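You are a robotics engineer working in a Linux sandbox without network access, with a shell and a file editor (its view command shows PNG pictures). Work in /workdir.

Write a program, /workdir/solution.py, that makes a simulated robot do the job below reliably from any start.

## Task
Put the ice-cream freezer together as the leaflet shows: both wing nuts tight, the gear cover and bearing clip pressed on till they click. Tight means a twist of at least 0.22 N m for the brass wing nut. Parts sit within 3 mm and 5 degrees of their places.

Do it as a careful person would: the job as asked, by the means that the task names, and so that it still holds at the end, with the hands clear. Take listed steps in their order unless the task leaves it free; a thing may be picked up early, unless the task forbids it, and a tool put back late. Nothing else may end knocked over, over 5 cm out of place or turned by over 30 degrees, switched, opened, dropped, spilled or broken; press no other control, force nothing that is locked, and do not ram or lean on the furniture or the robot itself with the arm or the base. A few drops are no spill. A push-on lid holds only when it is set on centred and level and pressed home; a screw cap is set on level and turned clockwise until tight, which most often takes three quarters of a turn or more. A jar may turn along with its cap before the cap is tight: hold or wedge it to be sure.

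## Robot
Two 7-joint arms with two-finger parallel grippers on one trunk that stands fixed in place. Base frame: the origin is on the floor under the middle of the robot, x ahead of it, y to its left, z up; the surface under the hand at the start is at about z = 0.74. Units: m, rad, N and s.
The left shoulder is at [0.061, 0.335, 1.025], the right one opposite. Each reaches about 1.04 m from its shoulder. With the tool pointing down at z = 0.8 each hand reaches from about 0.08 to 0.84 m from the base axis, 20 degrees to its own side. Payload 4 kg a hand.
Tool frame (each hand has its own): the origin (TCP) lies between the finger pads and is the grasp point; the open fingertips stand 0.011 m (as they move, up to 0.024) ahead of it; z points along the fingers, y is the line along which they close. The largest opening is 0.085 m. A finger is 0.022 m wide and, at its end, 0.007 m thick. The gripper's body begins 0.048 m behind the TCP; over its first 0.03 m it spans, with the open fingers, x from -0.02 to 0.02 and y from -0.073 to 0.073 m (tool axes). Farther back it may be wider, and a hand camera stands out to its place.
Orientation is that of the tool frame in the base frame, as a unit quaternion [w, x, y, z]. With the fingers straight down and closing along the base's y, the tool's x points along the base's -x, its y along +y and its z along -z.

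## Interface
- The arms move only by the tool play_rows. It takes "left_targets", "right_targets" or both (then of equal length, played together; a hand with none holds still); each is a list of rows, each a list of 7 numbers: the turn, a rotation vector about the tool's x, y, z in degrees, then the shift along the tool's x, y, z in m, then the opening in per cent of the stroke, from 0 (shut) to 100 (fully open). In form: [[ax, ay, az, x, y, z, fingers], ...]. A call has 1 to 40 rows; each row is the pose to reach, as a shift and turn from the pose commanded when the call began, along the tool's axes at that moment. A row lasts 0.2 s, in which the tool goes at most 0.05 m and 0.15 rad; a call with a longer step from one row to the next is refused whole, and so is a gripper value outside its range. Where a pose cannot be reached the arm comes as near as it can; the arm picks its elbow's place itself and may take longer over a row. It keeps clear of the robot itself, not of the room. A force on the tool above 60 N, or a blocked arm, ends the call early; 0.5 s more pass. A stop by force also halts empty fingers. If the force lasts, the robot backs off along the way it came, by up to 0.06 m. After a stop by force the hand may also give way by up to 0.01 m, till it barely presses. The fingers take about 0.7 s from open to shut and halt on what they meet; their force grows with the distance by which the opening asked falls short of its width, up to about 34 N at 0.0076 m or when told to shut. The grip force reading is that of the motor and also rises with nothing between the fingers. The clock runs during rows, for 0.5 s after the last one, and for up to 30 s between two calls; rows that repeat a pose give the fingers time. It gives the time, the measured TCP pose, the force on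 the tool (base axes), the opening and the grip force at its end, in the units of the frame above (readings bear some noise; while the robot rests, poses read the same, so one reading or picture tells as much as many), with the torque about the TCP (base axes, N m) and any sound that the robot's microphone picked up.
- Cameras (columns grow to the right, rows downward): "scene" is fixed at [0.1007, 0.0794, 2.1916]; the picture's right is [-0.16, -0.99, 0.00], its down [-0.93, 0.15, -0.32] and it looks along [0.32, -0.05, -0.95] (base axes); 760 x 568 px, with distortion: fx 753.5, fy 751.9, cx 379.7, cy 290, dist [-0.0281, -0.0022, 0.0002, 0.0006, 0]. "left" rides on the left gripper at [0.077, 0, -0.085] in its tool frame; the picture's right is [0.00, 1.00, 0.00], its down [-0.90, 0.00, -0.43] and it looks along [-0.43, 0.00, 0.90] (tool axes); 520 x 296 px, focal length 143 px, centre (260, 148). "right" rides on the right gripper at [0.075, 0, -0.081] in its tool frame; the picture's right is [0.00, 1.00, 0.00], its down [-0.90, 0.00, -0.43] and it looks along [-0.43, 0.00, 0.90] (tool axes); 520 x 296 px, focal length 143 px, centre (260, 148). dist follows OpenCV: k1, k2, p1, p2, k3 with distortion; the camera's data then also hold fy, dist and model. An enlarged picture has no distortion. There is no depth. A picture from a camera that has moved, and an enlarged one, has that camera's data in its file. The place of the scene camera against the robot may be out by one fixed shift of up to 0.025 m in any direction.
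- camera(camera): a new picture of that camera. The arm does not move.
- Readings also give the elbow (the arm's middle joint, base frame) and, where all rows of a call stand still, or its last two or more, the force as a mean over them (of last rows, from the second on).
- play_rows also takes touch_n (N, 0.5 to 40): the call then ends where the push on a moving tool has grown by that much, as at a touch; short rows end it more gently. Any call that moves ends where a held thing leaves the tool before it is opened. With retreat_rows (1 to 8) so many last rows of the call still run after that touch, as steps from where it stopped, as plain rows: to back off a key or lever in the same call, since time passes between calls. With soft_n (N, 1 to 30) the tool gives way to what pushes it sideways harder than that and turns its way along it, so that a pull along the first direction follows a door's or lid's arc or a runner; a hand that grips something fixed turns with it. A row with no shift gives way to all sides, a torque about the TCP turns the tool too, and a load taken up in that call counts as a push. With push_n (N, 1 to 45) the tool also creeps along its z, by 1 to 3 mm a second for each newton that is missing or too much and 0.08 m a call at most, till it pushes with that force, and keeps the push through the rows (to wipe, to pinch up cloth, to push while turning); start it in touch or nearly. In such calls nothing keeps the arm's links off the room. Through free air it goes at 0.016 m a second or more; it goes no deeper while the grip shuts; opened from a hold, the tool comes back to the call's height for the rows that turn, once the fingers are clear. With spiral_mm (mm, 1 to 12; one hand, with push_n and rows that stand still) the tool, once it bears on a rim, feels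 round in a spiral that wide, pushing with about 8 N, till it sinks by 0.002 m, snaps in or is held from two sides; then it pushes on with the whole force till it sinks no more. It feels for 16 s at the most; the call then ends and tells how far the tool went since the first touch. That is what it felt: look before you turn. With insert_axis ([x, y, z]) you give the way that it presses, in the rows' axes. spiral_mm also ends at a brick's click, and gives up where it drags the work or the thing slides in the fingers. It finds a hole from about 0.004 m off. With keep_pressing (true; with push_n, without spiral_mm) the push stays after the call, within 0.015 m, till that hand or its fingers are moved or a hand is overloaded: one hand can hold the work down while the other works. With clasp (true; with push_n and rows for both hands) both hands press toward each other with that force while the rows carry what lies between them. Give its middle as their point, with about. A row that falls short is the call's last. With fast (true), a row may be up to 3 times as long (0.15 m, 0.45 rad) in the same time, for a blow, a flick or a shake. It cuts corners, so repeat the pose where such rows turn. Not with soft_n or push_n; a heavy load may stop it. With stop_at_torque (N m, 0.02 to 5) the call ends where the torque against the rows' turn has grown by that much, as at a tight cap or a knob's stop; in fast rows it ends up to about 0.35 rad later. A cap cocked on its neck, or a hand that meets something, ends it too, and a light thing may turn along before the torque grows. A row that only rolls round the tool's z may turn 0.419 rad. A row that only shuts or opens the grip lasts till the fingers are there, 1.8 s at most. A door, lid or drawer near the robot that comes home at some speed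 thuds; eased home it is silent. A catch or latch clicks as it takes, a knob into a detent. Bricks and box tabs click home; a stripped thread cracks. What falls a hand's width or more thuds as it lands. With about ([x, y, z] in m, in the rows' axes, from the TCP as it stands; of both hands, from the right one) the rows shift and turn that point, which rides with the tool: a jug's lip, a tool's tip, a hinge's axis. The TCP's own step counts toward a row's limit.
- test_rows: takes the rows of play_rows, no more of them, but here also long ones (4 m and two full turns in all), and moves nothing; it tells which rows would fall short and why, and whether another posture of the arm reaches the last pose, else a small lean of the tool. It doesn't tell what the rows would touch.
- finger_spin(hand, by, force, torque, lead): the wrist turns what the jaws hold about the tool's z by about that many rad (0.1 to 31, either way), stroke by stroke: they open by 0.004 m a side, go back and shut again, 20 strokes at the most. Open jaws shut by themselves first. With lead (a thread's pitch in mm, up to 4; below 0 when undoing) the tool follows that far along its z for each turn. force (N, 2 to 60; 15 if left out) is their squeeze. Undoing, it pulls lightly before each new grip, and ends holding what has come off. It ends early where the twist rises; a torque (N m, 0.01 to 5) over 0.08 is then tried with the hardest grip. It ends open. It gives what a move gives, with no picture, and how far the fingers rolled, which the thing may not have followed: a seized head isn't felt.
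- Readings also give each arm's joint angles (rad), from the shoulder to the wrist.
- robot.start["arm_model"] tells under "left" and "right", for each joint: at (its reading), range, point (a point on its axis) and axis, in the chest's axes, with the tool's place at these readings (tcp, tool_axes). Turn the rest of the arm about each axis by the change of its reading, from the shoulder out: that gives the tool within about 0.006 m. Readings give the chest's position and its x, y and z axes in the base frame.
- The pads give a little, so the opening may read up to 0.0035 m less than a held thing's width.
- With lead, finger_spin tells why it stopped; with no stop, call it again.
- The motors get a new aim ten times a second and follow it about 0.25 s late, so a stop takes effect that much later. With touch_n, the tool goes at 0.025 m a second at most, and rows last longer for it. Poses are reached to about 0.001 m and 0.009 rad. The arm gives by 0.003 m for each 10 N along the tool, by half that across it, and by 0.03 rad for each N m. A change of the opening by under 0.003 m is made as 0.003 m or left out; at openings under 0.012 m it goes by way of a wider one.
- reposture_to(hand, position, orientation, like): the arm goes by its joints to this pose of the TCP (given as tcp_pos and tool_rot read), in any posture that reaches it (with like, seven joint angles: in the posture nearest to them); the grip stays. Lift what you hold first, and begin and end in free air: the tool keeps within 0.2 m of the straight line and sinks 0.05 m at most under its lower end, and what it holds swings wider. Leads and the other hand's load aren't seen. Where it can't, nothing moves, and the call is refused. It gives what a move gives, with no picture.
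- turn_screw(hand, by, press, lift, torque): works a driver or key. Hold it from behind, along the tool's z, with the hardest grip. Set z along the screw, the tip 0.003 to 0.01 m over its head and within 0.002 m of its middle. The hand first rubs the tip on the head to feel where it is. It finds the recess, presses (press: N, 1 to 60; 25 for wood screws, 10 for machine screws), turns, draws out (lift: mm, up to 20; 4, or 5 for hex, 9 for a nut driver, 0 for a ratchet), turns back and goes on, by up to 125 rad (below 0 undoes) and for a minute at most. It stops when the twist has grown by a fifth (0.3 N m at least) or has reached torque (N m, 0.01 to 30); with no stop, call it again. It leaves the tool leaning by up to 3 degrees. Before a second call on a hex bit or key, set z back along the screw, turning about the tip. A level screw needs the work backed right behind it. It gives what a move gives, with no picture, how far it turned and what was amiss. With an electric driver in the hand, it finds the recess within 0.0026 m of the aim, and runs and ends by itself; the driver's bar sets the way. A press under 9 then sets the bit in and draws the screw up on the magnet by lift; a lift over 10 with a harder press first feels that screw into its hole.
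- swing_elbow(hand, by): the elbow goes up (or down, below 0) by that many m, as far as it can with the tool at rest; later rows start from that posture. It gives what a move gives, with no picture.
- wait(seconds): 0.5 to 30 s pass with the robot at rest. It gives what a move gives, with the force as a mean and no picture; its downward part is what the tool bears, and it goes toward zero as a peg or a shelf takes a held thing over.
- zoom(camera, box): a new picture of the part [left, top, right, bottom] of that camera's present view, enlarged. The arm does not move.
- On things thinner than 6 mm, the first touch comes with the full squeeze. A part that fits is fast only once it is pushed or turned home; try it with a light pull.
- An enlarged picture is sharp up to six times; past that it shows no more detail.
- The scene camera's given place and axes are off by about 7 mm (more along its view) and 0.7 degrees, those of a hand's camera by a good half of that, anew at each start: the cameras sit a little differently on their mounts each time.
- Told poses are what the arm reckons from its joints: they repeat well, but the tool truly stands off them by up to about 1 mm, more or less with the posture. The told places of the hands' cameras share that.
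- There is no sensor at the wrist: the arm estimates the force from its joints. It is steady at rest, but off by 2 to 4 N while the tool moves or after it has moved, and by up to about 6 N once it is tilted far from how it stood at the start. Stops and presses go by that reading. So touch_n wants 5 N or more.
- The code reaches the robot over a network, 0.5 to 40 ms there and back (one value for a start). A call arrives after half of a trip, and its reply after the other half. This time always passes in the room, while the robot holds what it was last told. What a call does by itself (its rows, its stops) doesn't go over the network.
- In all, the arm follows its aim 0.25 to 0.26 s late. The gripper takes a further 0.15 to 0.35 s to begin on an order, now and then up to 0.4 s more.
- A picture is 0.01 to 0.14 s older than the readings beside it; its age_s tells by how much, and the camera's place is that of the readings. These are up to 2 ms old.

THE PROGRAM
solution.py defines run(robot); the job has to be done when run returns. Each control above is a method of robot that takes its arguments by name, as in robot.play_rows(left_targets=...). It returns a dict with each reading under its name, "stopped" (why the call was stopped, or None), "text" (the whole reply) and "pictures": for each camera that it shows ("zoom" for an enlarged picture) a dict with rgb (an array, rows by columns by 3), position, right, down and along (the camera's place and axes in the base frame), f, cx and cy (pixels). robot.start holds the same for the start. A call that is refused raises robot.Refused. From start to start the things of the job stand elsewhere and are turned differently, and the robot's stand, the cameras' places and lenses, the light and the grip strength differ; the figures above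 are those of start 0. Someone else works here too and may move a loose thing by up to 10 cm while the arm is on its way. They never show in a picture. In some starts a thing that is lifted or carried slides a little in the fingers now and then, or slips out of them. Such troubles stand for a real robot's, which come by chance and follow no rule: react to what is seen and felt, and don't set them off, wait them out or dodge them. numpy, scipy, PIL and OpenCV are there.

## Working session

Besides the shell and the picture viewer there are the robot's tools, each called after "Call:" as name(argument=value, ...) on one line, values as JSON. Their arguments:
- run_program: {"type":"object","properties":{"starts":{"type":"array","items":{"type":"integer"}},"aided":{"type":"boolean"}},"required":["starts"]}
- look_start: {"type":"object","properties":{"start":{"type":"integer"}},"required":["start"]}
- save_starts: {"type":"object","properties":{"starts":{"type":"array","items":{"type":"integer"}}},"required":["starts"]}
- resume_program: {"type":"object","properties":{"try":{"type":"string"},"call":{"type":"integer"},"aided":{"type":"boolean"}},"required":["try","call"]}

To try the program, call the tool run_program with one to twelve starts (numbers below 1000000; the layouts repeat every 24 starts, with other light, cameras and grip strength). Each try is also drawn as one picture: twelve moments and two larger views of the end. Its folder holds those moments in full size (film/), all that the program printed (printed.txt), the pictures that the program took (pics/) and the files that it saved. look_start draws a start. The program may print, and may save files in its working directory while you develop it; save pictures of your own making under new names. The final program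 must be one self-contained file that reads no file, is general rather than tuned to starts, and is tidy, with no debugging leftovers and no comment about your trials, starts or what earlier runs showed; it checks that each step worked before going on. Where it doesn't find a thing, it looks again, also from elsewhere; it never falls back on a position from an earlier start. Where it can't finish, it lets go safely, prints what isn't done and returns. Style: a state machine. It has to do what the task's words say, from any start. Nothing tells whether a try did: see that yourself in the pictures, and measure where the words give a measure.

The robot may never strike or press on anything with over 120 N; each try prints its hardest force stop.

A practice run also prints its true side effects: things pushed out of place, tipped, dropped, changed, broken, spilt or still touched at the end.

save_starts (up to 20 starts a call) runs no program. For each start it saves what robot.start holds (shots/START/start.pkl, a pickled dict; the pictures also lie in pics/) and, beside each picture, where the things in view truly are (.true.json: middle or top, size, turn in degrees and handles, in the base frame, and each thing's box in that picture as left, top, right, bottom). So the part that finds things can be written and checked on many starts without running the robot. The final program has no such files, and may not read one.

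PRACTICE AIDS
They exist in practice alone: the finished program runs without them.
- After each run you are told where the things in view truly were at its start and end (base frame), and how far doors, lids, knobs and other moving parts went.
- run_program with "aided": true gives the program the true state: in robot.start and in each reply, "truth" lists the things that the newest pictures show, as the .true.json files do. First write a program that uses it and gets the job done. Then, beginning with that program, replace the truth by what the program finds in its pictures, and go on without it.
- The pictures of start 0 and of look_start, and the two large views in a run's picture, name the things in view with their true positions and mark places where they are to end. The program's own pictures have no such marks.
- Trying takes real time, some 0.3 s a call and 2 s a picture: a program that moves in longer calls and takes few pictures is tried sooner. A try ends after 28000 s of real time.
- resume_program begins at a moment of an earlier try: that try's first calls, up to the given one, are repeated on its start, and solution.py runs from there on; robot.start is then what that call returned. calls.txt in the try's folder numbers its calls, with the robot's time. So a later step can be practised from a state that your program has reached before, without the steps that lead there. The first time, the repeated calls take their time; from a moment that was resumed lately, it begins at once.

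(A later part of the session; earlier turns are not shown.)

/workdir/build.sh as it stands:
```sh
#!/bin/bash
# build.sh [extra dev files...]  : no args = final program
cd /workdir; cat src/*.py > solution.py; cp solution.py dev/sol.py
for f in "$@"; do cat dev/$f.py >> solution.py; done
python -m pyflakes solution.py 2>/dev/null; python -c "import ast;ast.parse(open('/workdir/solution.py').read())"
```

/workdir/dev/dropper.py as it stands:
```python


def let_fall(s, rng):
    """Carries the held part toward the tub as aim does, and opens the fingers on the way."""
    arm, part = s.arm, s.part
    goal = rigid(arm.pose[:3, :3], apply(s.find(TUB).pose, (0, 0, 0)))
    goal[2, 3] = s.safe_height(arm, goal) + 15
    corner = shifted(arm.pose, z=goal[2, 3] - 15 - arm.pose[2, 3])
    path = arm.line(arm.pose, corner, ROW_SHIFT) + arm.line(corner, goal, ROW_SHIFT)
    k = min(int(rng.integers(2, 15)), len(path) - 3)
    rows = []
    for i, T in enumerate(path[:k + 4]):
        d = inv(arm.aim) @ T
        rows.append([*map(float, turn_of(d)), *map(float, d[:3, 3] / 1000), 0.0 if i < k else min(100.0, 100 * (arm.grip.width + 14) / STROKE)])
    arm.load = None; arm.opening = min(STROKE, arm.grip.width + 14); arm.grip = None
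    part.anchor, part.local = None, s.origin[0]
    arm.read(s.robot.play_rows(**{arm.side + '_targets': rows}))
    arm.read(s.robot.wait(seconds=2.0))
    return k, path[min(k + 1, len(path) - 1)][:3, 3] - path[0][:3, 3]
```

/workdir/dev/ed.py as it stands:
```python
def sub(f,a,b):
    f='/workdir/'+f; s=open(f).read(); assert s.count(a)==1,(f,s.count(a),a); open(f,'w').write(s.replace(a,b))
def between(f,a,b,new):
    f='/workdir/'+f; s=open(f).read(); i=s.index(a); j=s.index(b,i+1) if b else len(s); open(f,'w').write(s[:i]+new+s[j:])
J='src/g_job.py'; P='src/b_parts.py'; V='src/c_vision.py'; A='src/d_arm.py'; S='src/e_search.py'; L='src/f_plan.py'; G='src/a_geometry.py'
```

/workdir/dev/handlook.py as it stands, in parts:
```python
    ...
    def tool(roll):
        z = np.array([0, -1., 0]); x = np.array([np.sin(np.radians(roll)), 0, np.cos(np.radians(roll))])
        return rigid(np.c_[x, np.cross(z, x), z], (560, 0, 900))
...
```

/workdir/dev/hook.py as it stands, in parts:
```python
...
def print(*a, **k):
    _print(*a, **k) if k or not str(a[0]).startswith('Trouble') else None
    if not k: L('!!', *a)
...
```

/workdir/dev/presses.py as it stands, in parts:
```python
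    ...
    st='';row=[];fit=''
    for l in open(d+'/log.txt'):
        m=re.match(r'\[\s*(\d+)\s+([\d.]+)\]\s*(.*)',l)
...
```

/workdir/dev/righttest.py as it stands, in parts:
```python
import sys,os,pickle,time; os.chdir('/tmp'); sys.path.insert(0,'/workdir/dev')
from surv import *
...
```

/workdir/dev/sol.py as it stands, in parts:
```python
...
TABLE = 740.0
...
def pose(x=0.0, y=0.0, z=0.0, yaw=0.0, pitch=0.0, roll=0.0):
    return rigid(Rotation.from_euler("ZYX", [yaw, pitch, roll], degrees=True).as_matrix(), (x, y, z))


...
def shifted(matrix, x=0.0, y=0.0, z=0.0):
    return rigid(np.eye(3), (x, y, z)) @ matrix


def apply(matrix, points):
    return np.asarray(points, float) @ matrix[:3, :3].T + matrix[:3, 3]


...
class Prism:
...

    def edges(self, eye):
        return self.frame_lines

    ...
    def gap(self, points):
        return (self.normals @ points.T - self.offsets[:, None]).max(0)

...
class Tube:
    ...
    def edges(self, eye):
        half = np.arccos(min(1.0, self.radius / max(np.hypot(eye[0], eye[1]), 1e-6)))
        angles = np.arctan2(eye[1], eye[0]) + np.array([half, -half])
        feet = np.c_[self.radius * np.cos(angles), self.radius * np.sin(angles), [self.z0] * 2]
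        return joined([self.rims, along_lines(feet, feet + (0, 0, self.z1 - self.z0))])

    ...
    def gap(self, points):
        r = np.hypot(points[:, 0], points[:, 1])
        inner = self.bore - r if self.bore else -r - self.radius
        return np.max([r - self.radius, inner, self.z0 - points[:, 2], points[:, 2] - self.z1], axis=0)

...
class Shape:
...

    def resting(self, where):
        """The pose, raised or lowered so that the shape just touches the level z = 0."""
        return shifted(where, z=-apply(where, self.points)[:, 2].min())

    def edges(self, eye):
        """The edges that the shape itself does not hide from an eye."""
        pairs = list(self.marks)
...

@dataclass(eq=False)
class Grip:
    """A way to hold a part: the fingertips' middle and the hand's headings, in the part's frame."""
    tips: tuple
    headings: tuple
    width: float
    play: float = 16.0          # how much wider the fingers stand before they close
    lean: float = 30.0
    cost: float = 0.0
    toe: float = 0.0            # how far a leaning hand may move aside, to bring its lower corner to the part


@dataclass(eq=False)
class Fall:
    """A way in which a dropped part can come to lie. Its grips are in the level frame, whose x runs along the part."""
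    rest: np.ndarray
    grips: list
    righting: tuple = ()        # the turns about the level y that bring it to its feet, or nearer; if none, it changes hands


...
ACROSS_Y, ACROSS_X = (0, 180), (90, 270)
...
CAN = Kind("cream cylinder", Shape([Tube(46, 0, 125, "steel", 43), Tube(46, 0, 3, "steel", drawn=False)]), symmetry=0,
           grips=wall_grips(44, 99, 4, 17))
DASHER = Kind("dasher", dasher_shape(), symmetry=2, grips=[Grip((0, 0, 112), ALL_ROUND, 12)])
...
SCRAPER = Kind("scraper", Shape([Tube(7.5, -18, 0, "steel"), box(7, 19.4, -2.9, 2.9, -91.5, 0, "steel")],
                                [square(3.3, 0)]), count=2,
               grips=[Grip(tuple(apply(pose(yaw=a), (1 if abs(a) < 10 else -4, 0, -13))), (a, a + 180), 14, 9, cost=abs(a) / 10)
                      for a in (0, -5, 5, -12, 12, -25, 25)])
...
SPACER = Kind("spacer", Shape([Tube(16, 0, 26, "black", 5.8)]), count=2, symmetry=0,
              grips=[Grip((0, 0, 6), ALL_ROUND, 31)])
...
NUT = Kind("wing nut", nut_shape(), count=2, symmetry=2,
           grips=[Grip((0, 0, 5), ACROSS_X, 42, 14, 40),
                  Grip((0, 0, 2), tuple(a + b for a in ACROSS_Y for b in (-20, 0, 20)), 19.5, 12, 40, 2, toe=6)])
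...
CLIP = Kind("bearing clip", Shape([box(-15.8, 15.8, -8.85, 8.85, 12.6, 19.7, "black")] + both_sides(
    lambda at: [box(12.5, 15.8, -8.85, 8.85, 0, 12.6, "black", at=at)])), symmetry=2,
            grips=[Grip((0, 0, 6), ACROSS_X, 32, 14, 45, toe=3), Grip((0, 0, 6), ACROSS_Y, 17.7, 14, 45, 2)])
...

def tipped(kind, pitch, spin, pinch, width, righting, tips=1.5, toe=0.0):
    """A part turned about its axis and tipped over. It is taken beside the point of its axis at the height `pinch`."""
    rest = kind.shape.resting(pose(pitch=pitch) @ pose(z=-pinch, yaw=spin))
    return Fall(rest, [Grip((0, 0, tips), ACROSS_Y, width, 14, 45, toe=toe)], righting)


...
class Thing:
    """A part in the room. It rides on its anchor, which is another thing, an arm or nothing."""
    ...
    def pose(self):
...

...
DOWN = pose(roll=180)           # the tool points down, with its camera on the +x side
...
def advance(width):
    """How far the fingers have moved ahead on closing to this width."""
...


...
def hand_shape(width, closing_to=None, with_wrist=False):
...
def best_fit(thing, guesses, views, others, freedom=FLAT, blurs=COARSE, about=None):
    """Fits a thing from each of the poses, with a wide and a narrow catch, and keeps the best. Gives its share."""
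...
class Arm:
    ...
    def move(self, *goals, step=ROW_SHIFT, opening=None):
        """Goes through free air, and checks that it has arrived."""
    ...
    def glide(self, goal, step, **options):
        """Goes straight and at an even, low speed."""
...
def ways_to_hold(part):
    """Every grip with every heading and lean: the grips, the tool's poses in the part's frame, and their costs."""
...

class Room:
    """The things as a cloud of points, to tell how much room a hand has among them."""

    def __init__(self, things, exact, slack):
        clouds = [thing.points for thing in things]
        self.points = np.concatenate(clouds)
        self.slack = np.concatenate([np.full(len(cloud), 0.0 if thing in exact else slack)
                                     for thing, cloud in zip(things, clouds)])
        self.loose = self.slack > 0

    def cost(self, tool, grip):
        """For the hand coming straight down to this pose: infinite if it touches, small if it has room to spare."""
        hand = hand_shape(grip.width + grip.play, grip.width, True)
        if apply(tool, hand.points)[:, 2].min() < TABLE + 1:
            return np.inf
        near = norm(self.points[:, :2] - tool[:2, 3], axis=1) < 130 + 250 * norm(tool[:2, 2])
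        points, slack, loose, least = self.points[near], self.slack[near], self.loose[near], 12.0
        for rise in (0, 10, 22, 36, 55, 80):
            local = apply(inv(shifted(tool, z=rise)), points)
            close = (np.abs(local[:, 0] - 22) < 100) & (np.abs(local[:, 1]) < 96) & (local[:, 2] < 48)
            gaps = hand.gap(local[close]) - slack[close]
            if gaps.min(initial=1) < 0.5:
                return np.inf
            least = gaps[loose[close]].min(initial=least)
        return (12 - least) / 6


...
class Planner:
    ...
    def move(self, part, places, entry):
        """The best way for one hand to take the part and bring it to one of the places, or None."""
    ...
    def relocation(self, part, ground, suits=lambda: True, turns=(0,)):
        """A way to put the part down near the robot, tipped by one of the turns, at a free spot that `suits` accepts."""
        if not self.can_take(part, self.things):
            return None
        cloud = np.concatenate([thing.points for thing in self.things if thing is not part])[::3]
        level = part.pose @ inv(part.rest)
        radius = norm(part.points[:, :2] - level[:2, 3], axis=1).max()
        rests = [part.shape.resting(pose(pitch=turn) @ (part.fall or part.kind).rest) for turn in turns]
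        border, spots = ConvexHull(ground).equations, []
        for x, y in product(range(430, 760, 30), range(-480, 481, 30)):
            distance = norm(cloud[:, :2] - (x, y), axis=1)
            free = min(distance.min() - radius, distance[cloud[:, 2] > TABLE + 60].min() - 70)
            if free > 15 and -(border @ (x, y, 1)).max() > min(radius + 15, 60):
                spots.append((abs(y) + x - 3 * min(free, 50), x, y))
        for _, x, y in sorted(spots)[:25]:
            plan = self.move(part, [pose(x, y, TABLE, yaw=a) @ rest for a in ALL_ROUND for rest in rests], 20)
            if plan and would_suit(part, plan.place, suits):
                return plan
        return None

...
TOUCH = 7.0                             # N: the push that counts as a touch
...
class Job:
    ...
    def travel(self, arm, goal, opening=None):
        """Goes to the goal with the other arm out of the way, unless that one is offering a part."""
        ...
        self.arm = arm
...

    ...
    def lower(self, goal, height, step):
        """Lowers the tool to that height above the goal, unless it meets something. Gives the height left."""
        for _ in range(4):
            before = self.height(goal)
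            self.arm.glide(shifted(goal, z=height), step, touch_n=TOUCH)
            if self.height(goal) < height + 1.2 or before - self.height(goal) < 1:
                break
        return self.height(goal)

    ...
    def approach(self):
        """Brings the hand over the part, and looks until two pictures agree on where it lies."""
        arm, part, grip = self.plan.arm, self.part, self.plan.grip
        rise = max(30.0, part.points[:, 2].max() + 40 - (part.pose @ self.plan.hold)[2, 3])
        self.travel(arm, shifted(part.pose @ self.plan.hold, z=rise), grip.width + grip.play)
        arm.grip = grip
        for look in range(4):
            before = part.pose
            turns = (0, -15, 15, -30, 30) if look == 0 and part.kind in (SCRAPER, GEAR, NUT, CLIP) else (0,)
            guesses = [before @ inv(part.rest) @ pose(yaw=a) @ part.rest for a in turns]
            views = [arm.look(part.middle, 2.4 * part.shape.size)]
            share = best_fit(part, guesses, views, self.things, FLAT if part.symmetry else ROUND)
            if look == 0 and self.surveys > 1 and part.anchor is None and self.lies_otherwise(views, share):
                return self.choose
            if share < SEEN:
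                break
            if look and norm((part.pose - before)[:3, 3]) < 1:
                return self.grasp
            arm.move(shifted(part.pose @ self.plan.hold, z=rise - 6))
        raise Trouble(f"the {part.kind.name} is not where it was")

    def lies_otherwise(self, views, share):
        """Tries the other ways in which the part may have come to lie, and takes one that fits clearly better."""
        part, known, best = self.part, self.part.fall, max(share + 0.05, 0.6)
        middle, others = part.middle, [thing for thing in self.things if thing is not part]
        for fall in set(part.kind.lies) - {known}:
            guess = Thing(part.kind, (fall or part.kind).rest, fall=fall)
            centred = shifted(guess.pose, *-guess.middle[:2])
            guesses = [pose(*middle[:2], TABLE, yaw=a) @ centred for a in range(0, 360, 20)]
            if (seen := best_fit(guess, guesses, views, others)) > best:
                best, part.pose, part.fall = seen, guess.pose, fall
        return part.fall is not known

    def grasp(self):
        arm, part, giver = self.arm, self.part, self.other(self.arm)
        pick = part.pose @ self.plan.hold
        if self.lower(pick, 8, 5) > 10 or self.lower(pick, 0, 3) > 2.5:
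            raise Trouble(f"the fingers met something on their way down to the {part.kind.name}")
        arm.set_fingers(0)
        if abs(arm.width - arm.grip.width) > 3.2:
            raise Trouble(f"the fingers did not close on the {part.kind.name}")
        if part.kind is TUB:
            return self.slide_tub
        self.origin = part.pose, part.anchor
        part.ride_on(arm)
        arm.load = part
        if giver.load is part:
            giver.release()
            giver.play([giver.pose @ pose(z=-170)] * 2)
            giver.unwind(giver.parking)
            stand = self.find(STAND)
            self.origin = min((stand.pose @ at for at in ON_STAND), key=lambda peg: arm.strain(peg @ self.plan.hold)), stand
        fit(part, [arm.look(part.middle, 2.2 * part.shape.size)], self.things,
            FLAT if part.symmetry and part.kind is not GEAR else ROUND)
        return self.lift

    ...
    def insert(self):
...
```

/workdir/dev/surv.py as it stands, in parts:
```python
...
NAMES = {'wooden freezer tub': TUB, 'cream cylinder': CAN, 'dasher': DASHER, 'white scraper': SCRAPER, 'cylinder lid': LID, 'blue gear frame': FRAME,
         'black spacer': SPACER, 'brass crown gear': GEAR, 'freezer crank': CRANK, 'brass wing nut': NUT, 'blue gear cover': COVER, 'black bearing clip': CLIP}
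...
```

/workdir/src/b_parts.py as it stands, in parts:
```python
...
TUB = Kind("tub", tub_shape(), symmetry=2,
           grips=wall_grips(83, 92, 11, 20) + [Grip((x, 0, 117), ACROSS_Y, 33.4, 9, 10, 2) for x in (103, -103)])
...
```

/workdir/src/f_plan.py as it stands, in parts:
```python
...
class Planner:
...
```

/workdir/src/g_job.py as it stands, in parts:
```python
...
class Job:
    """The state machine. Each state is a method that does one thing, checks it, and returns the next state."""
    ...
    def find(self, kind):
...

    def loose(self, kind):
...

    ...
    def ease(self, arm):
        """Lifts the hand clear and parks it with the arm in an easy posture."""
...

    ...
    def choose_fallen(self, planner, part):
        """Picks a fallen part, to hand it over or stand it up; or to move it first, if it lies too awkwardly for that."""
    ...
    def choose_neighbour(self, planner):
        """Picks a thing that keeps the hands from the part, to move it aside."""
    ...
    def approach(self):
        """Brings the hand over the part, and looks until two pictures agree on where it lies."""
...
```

```bash
cd /workdir; grep -H "slipped out" runs/*/log.txt | sed 's/runs\///; s/\/log.txt//' ; ls runs | cut -c1-3 | uniq -c | tr '\n' ' '; echo; grep -H " SLIDE" runs/0{17,23}*/log.txt | sed 's/runs\///; s/\/log.txt//' | cut -c1-150
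```

```text
016_start51:[480  709.2] !! Trouble: the wing nut has slipped out of the fingers
017_start74:[910 1488.9] !! Trouble: the crank has slipped out of the fingers
017_start76:[671 1003.0] !! Trouble: the crown gear has slipped out of the fingers
017_start76:[714 1064.7] !! Trouble: the crown gear has slipped out of the fingers
017_start83:[777 1199.2] !! Trouble: the wing nut has slipped out of the fingers
017_start84:[357  565.9] !! Trouble: the gear frame has slipped out of the fingers
017_start84:[577  928.0] !! Trouble: the wing nut has slipped out of the fingers
017_start89:[287  444.9] !! Trouble: the spacer has slipped out of the fingers
017_start89:[894 1362.3] !! Trouble: the crank has slipped out of the fingers
018_start84:[629  950.1] !! Trouble: the crown gear has slipped out of the fingers
018_start84:[737 1105.2] !! Trouble: the gear cover has slipped out of the fingers
018_start85:[307  466.2] !! Trouble: the gear frame has slipped out of the fingers
018_start89:[319  481.7] !! Trouble: the spacer has slipped out of the fingers
020_start89:[ 11  180.9] TIPFAIL the wing nut has slipped out of the fingers
023_start115:[201  369.7] !! Trouble: the scraper has slipped out of the fingers
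023_start118:[224  363.5] !! Trouble: the lid has slipped out of the fingers
023_start118:[795 1200.7] !! Trouble: the bearing clip has slipped out of the fingers
023_start97:[288  469.6] !! Trouble: the lid has slipped out of the fingers
024_start97:[201  393.6] DROPFAIL lid the lid has slipped out of the fingers
      1 003       1 004       3 005       1 006       3 007       3 008      12 009       1 010       1 011       6 012       4 013       6 014       1 015       4 016      12 017       6 018       1 019       1 020       1 021       1 022      12 023       6 024 
017_start74:[148  260.2]   SLIDE scraper (0.2 -0.2 -0.6 -0.7 1.1 -0.8) true (-0 -1 -0) tilt 1 cpu 0.5
017_start74:[318  480.6]   SLIDE gear frame (-6.1 -1.6 0.1 -10.2 -6.8 1.1) true (-2 -1 -32) tilt 12 cpu 1.2
017_start74:[879 1445.8]   SLIDE crown gear (0.3 0.0 3.1 -2.2 1.2 -0.0) true (1 -0 1) tilt 0 cpu 0.7
017_start74:[958 1564.5]   SLIDE crank (-3.2 1.6 -6.9 0.1 -8.5 0.2) true (-41 69 -198) tilt 90 cpu 0.8
017_start76:[340  498.1]   SLIDE gear frame (0.5 0.7 0.5 1.1 1.6 0.0) true (0 -0 -4) tilt 2 cpu 2.0
017_start79:[709 1087.9]   SLIDE crank (-1.7 1.4 -1.5 -0.1 -1.9 0.6) true (-48 60 -198) tilt 90 cpu 0.8
017_start80:[305  542.1]   SLIDE scraper (0.0 0.1 0.3 -0.5 0.5 -0.7) true (-0 -1 1) tilt 1 cpu 0.5
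017_start84:[170  288.9]   SLIDE scraper (0.4 0.3 -0.6 -0.3 0.2 -2.2) true (1 2 -1) tilt 1 cpu 0.5
017_start84:[311  481.7]   SLIDE gear frame (-1.2 -0.7 -0.2 -2.9 -1.7 0.5) true (0 -1 -9) tilt 3 cpu 1.5
017_start85:[161  278.8]   SLIDE scraper (-0.1 -1.4 -1.9 0.5 3.4 0.5) true (0 -0 -3) tilt 3 cpu 0.4
017_start85:[353  549.1]   SLIDE gear frame (-3.6 -1.2 -0.4 -7.6 -2.8 0.1) true (-0 0 -19) tilt 9 cpu 1.6
017_start85:[372  574.6]   SLIDE gear frame (-3.7 -2.2 -2.6 -10.2 -4.8 -2.2) true (1 -1 -30) tilt 11 cpu 1.5
017_start85:[758 1176.8]   SLIDE crank (-0.6 0.3 0.1 2.6 3.9 0.4) true (70 -25 -198) tilt 85 cpu 1.0
017_start86:[325  501.5]   SLIDE bearing clip (0.1 -0.1 -3.0 0.0 0.2 -0.1) true (-0 1 -3) tilt 2 cpu 0.1
017_start86:[716 1077.4]   SLIDE crank (0.1 0.2 -7.7 0.3 2.6 -0.4) true (75 -22 -198) tilt 83 cpu 1.0
017_start87:[686 1050.7]   SLIDE crank (-0.2 0.4 1.0 0.1 -1.8 0.5) true (-64 38 -199) tilt 90 cpu 0.8
017_start89:[ 63  144.8]   SLIDE cream cylinder (-1.3 -0.8 1.0 -0.4 0.7 0.1) true (1 1 -1) tilt 1 cpu 0.4
017_start89:[105  197.8]   SLIDE dasher (0.2 -0.4 2.0 0.0 0.2 4.9) true (0 2 -3) tilt 1 cpu 1.0
017_start89:[121  222.4]   SLIDE dasher (-0.8 0.5 -0.3 0.3 -0.3 0.7) true (0 1 -4) tilt 0 cpu 0.9
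017_start89:[409  625.2]   SLIDE gear frame (0.5 0.7 0.3 1.2 1.7 0.2) true (0 -0 -3) tilt 2 cpu 1.6
017_start89:[449  672.5]   SLIDE gear frame (-1.4 -1.1 0.4 -2.7 -2.7 -0.3) true (0 -1 -9) tilt 4 cpu 1.3
017_start89:[524  788.6]   SLIDE gear frame (-0.6 0.5 0.6 -0.7 1.0 0.5) true (-0 0 -3) tilt 1 cpu 1.8
017_start89:[707 1079.2]   SLIDE wing nut (-0.8 0.3 -8.0 -0.2 0.1 1.0) true (2 2 -7) tilt 1 cpu 0.5
023_start106:[ 95  180.7]   SLIDE dasher (0.0 -0.7 -1.6 0.2 0.3 2.3)  cpu 1.2
023_start106:[343  497.6]   SLIDE wing nut (-0.2 -0.1 -2.5 0.2 0.3 0.4)  cpu 0.6
023_start106:[474  690.5]   SLIDE wing nut (-0.6 -0.4 -6.7 0.5 0.1 -0.5)  cpu 0.6
023_start106:[699 1020.8]   SLIDE crank (-0.4 -0.0 -4.0 -0.1 -0.6 0.7)  cpu 0.9
023_start107:[127  227.9]   SLIDE scraper (-0.0 -1.6 -0.7 -0.1 2.3 -0.1)  cpu 0.5
023_start108:[ 76  173.0]   SLIDE cream cylinder (0.7 1.8 -1.2 0.9 0.0 -0.0)  cpu 0.5
023_start108:[107  207.4]   SLIDE dasher (0.3 0.4 1.0 0.3 -0.2 2.1)  cpu 1.1
023_start108:[139  252.8]   SLIDE scraper (-0.3 -0.3 -1.8 -0.3 2.7 0.4)  cpu 0.5
023_start112:[ 78  182.7]   SLIDE cream cylinder (9.4 -2.2 -6.4 3.5 -2.9 0.4)  cpu 0.6
023_start112:[363  560.3]   SLIDE wing nut (-0.5 0.2 -3.1 -0.1 -0.5 -0.4)  cpu 0.6
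023_start115:[ 64  145.5]   SLIDE cream cylinder (-0.8 -0.3 -4.7 0.0 0.7 -0.1)  cpu 0.6
023_start115:[147  264.6]   SLIDE scraper (0.1 -3.2 -2.8 0.1 5.7 0.6)  cpu 0.5
023_start116:[214  385.8]   SLIDE scraper (0.5 -1.3 2.6 -0.1 0.1 -1.5)  cpu 0.5
023_start117:[210  385.9]   SLIDE scraper (0.1 0.7 2.0 -0.3 -26.9 0.3)  cpu 0.5
023_start117:[229  423.2]   SLIDE scraper (0.1 2.8 1.0 -0.1 -2.0 0.1)  cpu 0.5
023_start117:[754 1151.9]   SLIDE crank (0.0 -0.2 -6.3 -0.5 -0.6 0.2)  cpu 1.1
023_start118:[107  210.5]   SLIDE dasher (2.3 0.6 -14.4 -0.2 -0.4 -2.6)  cpu 1.0
023_start118:[121  233.1]   SLIDE dasher (-0.6 0.2 -9.8 0.0 -0.0 0.4)  cpu 1.1
023_start118:[845 1270.7]   SLIDE bearing clip (-3.3 2.2 -10.1 -0.0 -0.7 0.3)  cpu 0.1
023_start118:[1084 1563.2]   SLIDE bearing clip (-1.9 2.9 -4.0 0.0 0.1 -0.0)  cpu 0.1
023_start97:[172  308.8]   SLIDE scraper (-0.1 -1.5 -0.5 -0.0 -26.3 -0.1)  cpu 0.5
023_start97:[201  355.1]   SLIDE scraper (-0.3 0.7 1.5 0.3 -0.9 0.3)  cpu 0.5
```

```bash
cd /workdir; cat > /tmp/e.py <<'E'
import sys; sys.path.insert(0,'/workdir/dev')
from ed import *
between(G,"    def resting(self, where):","    def edges(self, eye):\n        \"\"\"The edges that",'''    def resting(self, where):
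        """The pose, shifted so that the shape stands on the level z = 0 and is centred over the origin."""
        points = apply(where, self.points)
        return shifted(where, *-(points.min(0) + points.max(0))[:2] / 2, -points[:, 2].min())

''')
sub(P,"""    toe: float = 0.0            # how far a leaning hand may move aside, to bring its lower corner to the part
""","""    toe: float = 0.0            # how far a leaning hand may move aside, to bring its lower corner to the part
    axial: bool = False         # whether the hand comes in along its fingers, instead of straight down
""")
sub(P,"""    righting: tuple = ()        # the turns about the level y that bring it to its feet, or nearer; if none, it changes hands
""","""    righting: tuple = ()        # the turns about the level y that help it to its feet; if none, it changes hands
""")
between(P,"def tipped(","@dataclass(eq=False)\nclass Step",'''def tipped(kind, pitch, spin, righting, *grips):
    """A part that is turned about its axis by `spin` and then tipped over by `pitch`."""
    return Fall(kind.shape.resting(pose(pitch=pitch) @ pose(yaw=spin)), grips, righting)


def across(width, x=0.0, y=0.0, z=1.5, **options):
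    return Grip((x, y, z), ACROSS_Y, width, 14, 45, **options)


def endwise(width, y=0.0):
    return Grip((0, y, 1.5), ACROSS_X, width, 14, 45)


CAN.falls = [tipped(CAN, 90, 0, (-80,), across(7.5, 48, 43, 27, axial=True), across(7.5, 48, -43, 27, axial=True))]
DASHER.falls = [tipped(DASHER, 96, spin, (-80,), across(12, 46, z=5)) for spin in (45, -45)]
SCRAPER.falls = [Fall(pose(z=z, pitch=pitch) @ pose(yaw=spin) @ pose(-x, z=66),
                      [Grip((along, 0, 1.5), ACROSS_Y, width, 14, cost=abs(along) / 10) for along in (0, 12, -12)])
                 for z, pitch, spin, x, width in ((4.3, -90, 104, 13.2, 13), (4.3, -90, -104, 13.2, 13),
                                                  (5, -78.8, 0, 7, 5.8), (0, -90, 180, 19.4, 5.8))]
SPACER.falls = [tipped(SPACER, 90, 0, (-70, 70), across(31, z=4), endwise(25))]
NUT.falls = [tipped(NUT, 90, 90, (-70,), across(42, 5, toe=7)), tipped(NUT, 121, 90, (-85,), across(42, 7, toe=7)),
             tipped(NUT, 180, 90, (-30, 30), across(42, toe=7), endwise(19.5))]
CLIP.falls = [tipped(CLIP, 90, 90, (-70,), across(32, 1), endwise(19.7, 10), endwise(19.7, -10)),
              tipped(CLIP, 90, 0, (-70,), across(17.7, 6, z=6), endwise(19.7)),
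              tipped(CLIP, 180, 90, (-70, 70), across(32), endwise(17.7))]


''')
sub(L,'''class Room:''','''def backed(tool, grip, height):
    """The tool's pose at that height on its way in to a grip."""
    return tool @ pose(z=height / tool[2, 2]) if grip and grip.axial else shifted(tool, z=height)


class Room:''')
sub(L,'"""For the hand coming straight down to this pose:','"""For the hand coming down to this pose:')
sub(L,"inv(shifted(tool, z=rise))","inv(backed(tool, grip, rise))")
sub(L,'''        level = part.pose @ inv(part.rest)
        radius = norm(part.points[:, :2] - level[:2, 3], axis=1).max()
        rests = [part.shape.resting(pose(pitch=turn) @ (part.fall or part.kind).rest) for turn in turns]
''','''        rests = [part.shape.resting(pose(pitch=turn) @ (part.fall or part.kind).rest) for turn in turns]
        radius = norm(apply(rests[0], part.shape.points)[:, :2], axis=1).max()
''')
sub(J,"self.arm.glide(shifted(goal, z=height), step, touch_n=TOUCH)","self.arm.glide(backed(goal, self.arm.grip, height), step, touch_n=TOUCH)")
sub(J,"self.travel(arm, shifted(part.pose @ self.plan.hold, z=rise), grip.width + grip.play)","self.travel(arm, backed(part.pose @ self.plan.hold, grip, rise), grip.width + grip.play)")
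sub(J,"arm.move(shifted(part.pose @ self.plan.hold, z=rise - 6))","arm.move(backed(part.pose @ self.plan.hold, grip, rise - 6))")
between(J,"    def lies_otherwise(","    def grasp(",'''    def lies_otherwise(self, views, share):
        """Tries every way in which the part may have come to lie, and takes one that fits clearly better."""
        part, enough, best = self.part, max(share + 0.05, 0.6), 0.0
        middle, others = part.middle, [thing for thing in self.things if thing is not part]
        for fall in part.kind.lies:
            guess = Thing(part.kind, part.shape.resting((fall or part.kind).rest), fall=fall)
            guesses = [pose(*middle[:2], TABLE, yaw=a) @ guess.pose for a in range(0, 360, 20)]
            if (seen := best_fit(guess, guesses, views, others)) > max(enough, best):
                best, part.pose, part.fall = seen, guess.pose, fall
        return best > 0

''')
sub(J,"part.anchor is None and self.lies_otherwise(views, share):","part.kind.falls and not part.anchor and self.lies_otherwise(views, share):")
E
python3 /tmp/e.py; ./build.sh; python3 - <<'E'
import sys; sys.path.insert(0,'/workdir/dev')
from sol import *
for k,p in ((DASHER,124),(NUT,16),(CLIP,16),(CAN,125)):
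    for f in k.falls: print(k.name,np.round(apply(f.rest,(0,0,p)),1))
E
python3 dev/righttest.py "[CLIP,SPACER,CAN]" > /tmp/o1 & python3 dev/righttest.py "[NUT,DASHER]" > /tmp/o2; wait; cat /tmp/o1 /tmp/o2 | cut -c1-200
```

```text
dasher [46.   0.  20.3]
dasher [46.   0.  21.6]
wing nut [ 5.3  0.  10. ]
wing nut [6.7 0.  5.5]
wing nut [0.  0.  5.4]
bearing clip [6.2 0.  8.9]
bearing clip [ 6.2 -0.  15.8]
bearing clip [0.  0.  3.7]
cream cylinder [62.5  0.  46. ]
bearing clip 0:
    [ 556. -308.] r [-128  -25    0]->[105  45   0] tilt 20 at [459.   3.] 0s
    [782.  44.] NONE 0s
    [ 554. -252.] l [ 14 -30   0]->[-105   40    0] tilt 20 at [489.  -3.] 0s
    [ 592. -331.] r [-71 -25   0]->[-15  45   0] tilt 20 at [493. -61.] 0s
    [876.  24.] NONE 0s
    [470. 148.] r [ -7 -25   0]->[-15 -25   0] tilt 90 at [450. -27.] r [165 -25   0]->[-15  45   0] tilt 20 at [463. -31.] 1s
bearing clip 1:
    [ 499. -341.] r [-11  25   0]->[ 75 -45   0] tilt 20 at [459.  -3.] 0s
    [808. 155.] l [-46 -15   0]->[-15 -15   0] tilt 90 at [493. -50.] r [ 75 -30   0]->[-15  40   0] tilt 20 at [493. -61.] 1s
    [ 489. -108.] r [150 -25   0]->[105  45   0] tilt 20 at [489.   3.] 0s
    [ 696. -348.] r [-15 -45   0]->[-15  25   0] tilt 20 at [493. -61.] 0s
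    [832.  43.] l [-53 -35   0]->[  0 -35   0] tilt 90 at [450.  60.] r [180 -25   0]->[120  45   0] tilt 20 at [458.  63.] 0s
    [492.  73.] r [ 91 -30   0]->[-15  40   0] tilt 20 at [463. -31.] 0s
bearing clip 2:
    [ 503. -316.] r [ 66 -25   0]->[105  45   0] tilt 110 at [458.   9.] 0s
    [832. -57.] r [ 19 -25   0]->[-15 -25   0] tilt 180 at [490. -60.] r [ 75 -30   0]->[-15  40   0] tilt 110 at [499. -62.] 1s
    [ 489. -194.] r [-52 -25   0]->[105  45   0] tilt 110 at [488.   9.] 0s
    [ 704. -311.] r [-10 -45   0]->[-15  25   0] tilt 110 at [499. -62.] 0s
    [804.  31.] l [-38 -30   0]->[ 15 -30   0] tilt 180 at [460.  60.] r [105 -25   0]->[120  45   0] tilt 110 at [455.  68.] 1s
    [466.  72.] l [-70 -35   0]->[-90  35   0] tilt 110 at [460. -39.] 0s
spacer 0:
    [503. -63.] l [ 32 -25   0]->[-105   45    0] tilt 20 at [459. -34.] 0s
    [503. 196.] l [-104  -25    0]->[-120   45    0] tilt 20 at [488. -64.] 0s
    [487. 396.] l [-66 -35   0]->[-150   35    0] tilt 20 at [546. -32.] 0s
    [468. 549.] l [-37 -35   0]->[-105   35    0] tilt 20 at [489. -34.] 0s
    [470. 298.] l [-28  25   0]->[-75 -45   0] tilt 160 at [461.  56.] 0s
    [571. 432.] l [-68 -25   0]->[-150   45    0] tilt 160 at [464.   2.] 0s
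cream cylinder 0:
    [709. 290.] NONE 0s
    [821. 260.] NONE 0s
    [750. 337.] NONE 0s
    [650. 305.] NONE 0s
    [677. 161.] NONE 0s
    [940.   6.] NONE 0s
wing nut 0:
    [ 727. -439.] r [52  0  0]->[30  0  0] tilt 90 at [481. -65.] l [-150    0    0]->[-45   0   0] tilt 90 at [498. -68.] r [-45 -25   0]->[150  45   0] tilt 20 at [488. -59.] 1s
    [750. -70.] r [-28 -10   0]->[  0 -10   0] tilt 90 at [501. -60.] l [  0 -25   0]->[-120   45    0] tilt 20 at [489. -62.] 1s
    [ 529. -142.] l [ 18 -25   0]->[-135   45    0] tilt 20 at [579. -91.] 0s
    [521.  31.] l [ 14 -35   0]->[-90  35   0] tilt 20 at [490. -32.] 0s
    [ 695. -384.] r [-35 -40   0]->[90 30  0] tilt 20 at [460.  62.] 0s
    [ 568. -129.] r [ 90 -25   0]->[90 45  0] tilt 20 at [460.   2.] 0s
wing nut 1:
    [ 683. -397.] r [-7  0  0]->[30  0  0] tilt 121 at [484. -64.] l [-150    0    0]->[-45   0   0] tilt 121 at [495. -65.] l [-45 -45   0]->[-120   40    0] tilt 36 at [489. -63.] 1s
    [ 649. -258.] r [ 15 -45   0]->[-15  40   0] tilt 36 at [493. -61.] 0s
    [ 520. -170.] r [-11  40   0]->[ 15 -45   0] tilt 36 at [577. -91.] 0s
    [486. 179.] l [ 44 -40   0]->[30 45  0] tilt 36 at [463. 211.] 0s
    [ 611. -235.] r [-30   0   0]->[45  0  0] tilt 121 at [455.  55.] l [-135  -40    0]->[-75  45   0] tilt 36 at [461.  57.] 0s
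    [ 676. -160.] r [-15 -40   0]->[-60  45   0] tilt 36 at [461.  -3.] 0s
wing nut 2:
    [ 721. -480.] r [-53 -20   0]->[ 0 10  0] tilt 150 at [493. -60.] 0s
    [ 784. -133.] l [-58 -35   0]->[-45  -5   0] tilt 150 at [492. -62.] 0s
    [ 549. -179.] r [ 91 -20   0]->[15 10  0] tilt 150 at [ 642. -119.] 1s
    [455.  68.] r [66  0  0]->[60  0  0] tilt 180 at [490. -30.] r [ 60 -40   0]->[ 15 -10   0] tilt 150 at [732. -89.] 4s
    [ 666. -438.] r [-71 -20   0]->[45 10  0] tilt 150 at [462.  62.] 0s
    [588. -60.] r [128 -20   0]->[75 10  0] tilt 150 at [461.   2.] 0s
dasher 0:
    [684. 198.] r [-10 -35   0]->[150  45   0] tilt 16 at [512. 184.] 0s
    [592. 386.] l [ 52 -35   0]->[-120   45    0] tilt 16 at [516. -68.] 0s
    [538. 322.] r [ -6 -35   0]->[-75  45   0] tilt 16 at [552. 261.] 0s
    [574. 329.] l [32  0  0]->[0 0 0] tilt 96 at [567. 300.] r [  0 -35   0]->[-60  45   0] tilt 16 at [494. 262.] 0s
    [495. -88.] NONE 0s
    [473. 160.] r [-16 -35   0]->[-30  45   0] tilt 16 at [558. -94.] 0s
dasher 1:
    [554. 213.] l [ 28 -35   0]->[15 45  0] tilt 16 at [529. 182.] 0s
    [505. 288.] l [-126  -35    0]->[-120   45    0] tilt 16 at [516. -68.] 0s
    [563. 202.] l [-39   0   0]->[0 0 0] tilt 96 at [657. 270.] r [  0 -35   0]->[-75  45   0] tilt 16 at [552. 261.] 0s
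    [703. 213.] l [-40 -35   0]->[-15  45   0] tilt 16 at [499. 268.] 0s
    [531. -17.] l [  1 -35   0]->[15 45  0] tilt 16 at [499.  92.] 0s
    [522. 234.] l [ 38 -35   0]->[-135   45    0] tilt 16 at [544. -96.] 0s
```

```bash
cd /workdir; python3 - <<'E'
import sys; sys.path.insert(0,'/workdir/dev')
from sol import *
for kind,fi in ((CAN,0),(CLIP,0)):
    f=kind.falls[fi]; t=Thing(kind,pose(550,200,TABLE,yaw=180)@f.rest,fall=f)
    grips,holds,costs=ways_to_hold(t); room=Room([t],[t],4)
    for g,h in zip(grips,holds):
        T=t.pose@h; e=Rotation.from_matrix((T@DOWN)[:3,:3]).as_euler('ZYX',degrees=True)
        hand=hand_shape(g.width+g.play,g.width,True)
        gaps=[hand.gap(apply(inv(backed(T,g,r)),t.points)).min() for r in (0,10,22,36)]
        if abs(round(e[1]))%15==0 and (kind is CLIP and g is f.grips[1] or kind is CAN and g is f.grips[0]): print(kind.name,np.round(e),np.round(gaps,1),round(apply(T,hand.points)[:,2].min()-TABLE,1),room.cost(T,g))
E
```

```text
cream cylinder [180. -45.  -0.] [-12.6 -11.1  -8.   -2.5] 26.8 inf
cream cylinder [ -0. -45.  -0.] [-0.6  4.2  4.2  9.8] 26.8 inf
cream cylinder [180. -30.  -0.] [-11.4 -10.4  -4.9  -2.5] 26.9 inf
cream cylinder [ -0. -30.  -0.] [-7.4 -3.3 -1.4 -1.4] 26.9 inf
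cream cylinder [180. -15.  -0.] [-10.4  -7.8  -2.5  -2.5] 26.9 inf
cream cylinder [ -0. -15.  -0.] [-10.4  -6.9  -2.5  -2.5] 26.9 inf
cream cylinder [180.   0.  -0.] [-10.3  -7.8  -2.5  -2.5] 27.0 inf
cream cylinder [-0.  0. -0.] [-10.3  -7.8  -2.5  -2.5] 27.0 inf
cream cylinder [180.  15.  -0.] [-10.4  -6.9  -2.5  -2.5] 26.9 inf
cream cylinder [-0. 15. -0.] [-10.4  -7.8  -2.5  -2.5] 26.9 inf
cream cylinder [180.  30.  -0.] [-7.4 -3.3 -1.4 -1.4] 26.9 inf
cream cylinder [-0. 30. -0.] [-11.4 -10.4  -4.9  -2.5] 26.9 inf
cream cylinder [180.  45.  -0.] [-0.6  4.2  4.2  9.8] 26.8 inf
cream cylinder [-0. 45. -0.] [-12.6 -11.1  -8.   -2.5] 26.8 inf
bearing clip [-90. -45.   0.] [ 7.  7.  7. 14.] 1.3 0.0
bearing clip [ 90. -45.  -0.] [ 7.   7.   7.  15.4] 1.3 0.0
bearing clip [-90. -30.   0.] [ 7.   7.   7.  15.8] 1.4 0.0
bearing clip [ 90. -30.  -0.] [ 7.  7.  7. 19.] 1.4 0.0
bearing clip [-90. -15.   0.] [ 7.   7.   7.  16.3] 1.4 0.0
bearing clip [ 90. -15.  -0.] [ 7.   7.   7.  20.4] 1.4 0.0
bearing clip [-90.   0.  -0.] [ 7.   7.   7.  19.8] 1.5 0.0
bearing clip [90.  0. -0.] [ 7.   7.   7.  19.8] 1.5 0.0
bearing clip [-90.  15.   0.] [ 7.   7.   7.  20.4] 1.4 0.0
bearing clip [90. 15. -0.] [ 7.   7.   7.  16.3] 1.4 0.0
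bearing clip [-90.  30.   0.] [ 7.  7.  7. 19.] 1.4 0.0
bearing clip [90. 30. -0.] [ 7.   7.   7.  15.8] 1.4 0.0
bearing clip [-90.  45.  -0.] [ 7.   7.   7.  15.4] 1.3 0.0
bearing clip [90. 45. -0.] [ 7.  7.  7. 14.] 1.3 0.0
```

```bash
cd /workdir; cat > /tmp/e.py <<'E'
import sys; sys.path.insert(0,'/workdir/dev')
from ed import *
sub(P,"CAN.falls = [tipped(CAN, 90, 0, (-80,), across(7.5, 48, 43, 27, axial=True), across(7.5, 48, -43, 27, axial=True))]",
"CAN.falls = [tipped(CAN, 90, 0, (-80,), *(across(7.5, 49, y, 25, axial=True) for y in (41, -41)))]")
E
python3 /tmp/e.py; ./build.sh;  python3 - <<'E'
import sys; sys.path.insert(0,'/workdir/dev')
from sol import *
f=CAN.falls[0]; t=Thing(CAN,pose(550,200,TABLE,yaw=180)@f.rest,fall=f)
grips,holds,costs=ways_to_hold(t); room=Room([t],[t],4)
for g,h in zip(grips,holds):
    T=t.pose@h; e=Rotation.from_matrix((T@DOWN)[:3,:3]).as_euler('ZYX',degrees=True)
    hand=hand_shape(g.width+g.play,g.width,True)
    gaps=[hand.gap(apply(inv(backed(T,g,r)),t.points)).min() for r in (0,10,22,36)]
    if gaps[0]>-3:
        L=apply(inv(T),t.points); m=(np.abs(L[:,0])<11)&(L[:,2]<11+advance(7))&(L[:,2]>-15)&(np.abs(L[:,1])<20)
        print(np.round(e),np.round(gaps,1),room.cost(T,g),L[m,1].min(),L[m,1].max())
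E
python3 dev/righttest.py "[CAN,CAN]"
```

```text
[ -0. -45.  -0.] [ 1.5  5.8  6.2 10.5] 0.0 -1.38358495157226 4.985702372037537
[ -0. -40.  -0.] [0.4 3.6 4.4 6.6] inf -3.3851873651256597 4.985702372037565
[180.  40.  -0.] [0.4 3.6 4.4 6.6] inf -4.985702372037508 3.3851873651257165
[180.  45.  -0.] [ 1.5  5.8  6.2 10.5] 0.0 -4.985702372037537 1.38358495157226
[ -0. -45.  -0.] [ 1.5  5.8  6.2 10.5] 0.0 -4.985702372037565 1.3835849515722316
[ -0. -40.  -0.] [0.4 3.6 4.4 6.6] inf -4.985702372037537 3.3851873651256597
[180.  40.  -0.] [0.4 3.6 4.4 6.6] inf -3.385187365125603 4.9857023720375935
[180.  45.  -0.] [ 1.5  5.8  6.2 10.5] 0.0 -1.3835849515722316 4.985702372037565
cream cylinder 0:
    [843. 235.] NONE 0s
    [810. 268.] NONE 0s
    [638. 332.] NONE 0s
    [879. 282.] NONE 0s
    [637. 243.] NONE 0s
    [770. 197.] NONE 0s
cream cylinder 0:
    [764. 220.] NONE 0s
    [843. 289.] NONE 0s
    [768. 258.] NONE 0s
    [753. 277.] NONE 0s
    [711. 137.] l [-28 -45   0]->[-15  35   0] tilt 10 at [501.  87.] 0s
    [815. 177.] NONE 0s
```

```bash
cd /workdir; cat > /tmp/e.py <<'E'
import sys; sys.path.insert(0,'/workdir/dev')
from ed import *
sub(P,"CAN.falls = [tipped(CAN, 90, 0, (-80,), *(across(7.5, 49, y, 25, axial=True) for y in (41, -41)))]",
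"CAN.falls = [tipped(CAN, 90, 0, (-70,), Grip((40, 0, 65.2), ACROSS_Y, 83.5, 1.5, 45))]")
E
python3 /tmp/e.py; ./build.sh; python3 dev/righttest.py "[CAN,CAN]"
cat > dev/righter.py <<'E'

ORDERS = [[CAN, CLIP, NUT, SPACER, DASHER], [DASHER, CAN, SPACER, NUT, CLIP], [NUT, CLIP, CAN, DASHER, SPACER]]
def truth_of(s, kind):
    return [(np.round(np.array(t['centre']) * 1000).tolist(), t['tilt']) for t in G['truth'] if NAMES.get(t['name']) is kind]
_choose = Job.choose
def choose(s):
    if 'queue' not in G:
        seed = int(abs(s.find(TUB).pose[0, 3]) * 1000); G['rng'] = np.random.default_rng(seed); G['queue'] = list(ORDERS[seed % 3]) * 2; G['cur'] = None; G['rounds'] = 0
    if G['t'] > 1250: return None
    planner = Planner(s.arms, s.things, 4 if s.troubles < 3 else 1.5, s.tried)
    for arm in s.arms:
        if arm.cramped: s.ease(arm)
    fallen = [t for t in s.things if t.fall and t.kind is G['cur']]
    if G['cur']: L('RIGHT', G['cur'].name, 'round', G['rounds'], [(f1(t.middle, 0), t.kind.falls.index(t.fall) if t.fall else None) for t in s.loose(G['cur'])])
    if fallen and G['rounds'] < 4:
        G['rounds'] += 1; s.choose_fallen(planner, fallen[0])
        if s.plan is None and not s.choose_neighbour(planner): L('RIGHT no plan'); G['rounds'] = 9; return s.choose
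        s.tried.append(s.part.pose @ s.plan.hold); s.attempts = 0
        return s.approach
    if not G['queue']: return None
    kind = G['cur'] = G['queue'].pop(0); G['rounds'] = 0; s.troubles = 0; s.tried = []
    parts = [t for t in s.loose(kind) if not t.fall]
    if not parts: return s.choose
    s.part, s.place = parts[0], None; s.plan = planner.move(s.part, [s.part.pose], 20)
    if s.plan is None: return s.choose
    s.approach(); s.grasp(); s.arm.move(shifted(s.arm.pose, z=25), step=10)
    L('RIGHT dropped', kind.name, let_fall(s, G['rng']))
    return s.survey
Job.choose = choose
_survey = Job.survey
def survey(s):
    seen = {}; n = len(VIEWS); r = _survey(s)
    if G.get('cur'): L('RIGHT truth', G['cur'].name, sorted({(tuple(np.round(np.array(t['centre']) * 1000).astype(int).tolist()), t['tilt']) for v in VIEWS[n:] for t in v['truth'] if NAMES.get(t['name']) is G['cur']}), 'views', len(VIEWS) - n)
    return r
Job.survey = survey
E
sed -i 's/k = min(int(rng.integers(2, 15)), len(path) - 3)/k = min(int(rng.integers(2, 11)), len(path) - 3)/' dev/dropper.py
./build.sh hook dropper righter
```

```text
cream cylinder 0:
    [843. 235.] l [ 14 -25   0]->[75 45  0] tilt 20 at [676. 231.] 0s
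    [810. 268.] NONE 0s
    [638. 332.] NONE 0s
    [879. 282.] l [-15 -25   0]->[-45  45   0] tilt 20 at [505. 195.] 0s
    [637. 243.] l [-53   0   0]->[-120    0    0] tilt 90 at [761. 204.] r [ 60 -25   0]->[-45  45   0] tilt 20 at [505.  75.] 0s
    [770. 197.] NONE 0s
cream cylinder 0:
    [764. 220.] l [-71 -30   0]->[ 15 -30   0] tilt 90 at [640. 194.] l [15  0  0]->[-60   0   0] tilt 90 at [669. 264.] l [-60   0   0]->[-60   0   0] tilt 90 at [669. 264.] 1s
    [843. 289.] NONE 0s
    [768. 258.] NONE 0s
    [753. 277.] l [-66 -25   0]->[-45  45   0] tilt 20 at [505. 195.] 0s
    [711. 137.] l [-28 -45   0]->[-30  25   0] tilt 20 at [509.  79.] 0s
    [815. 177.] l [-68 -45   0]->[-75 -45   0] tilt 90 at [ 564. -180.] r [105 -25   0]->[75 45  0] tilt 20 at [ 556. -159.] 0s
```

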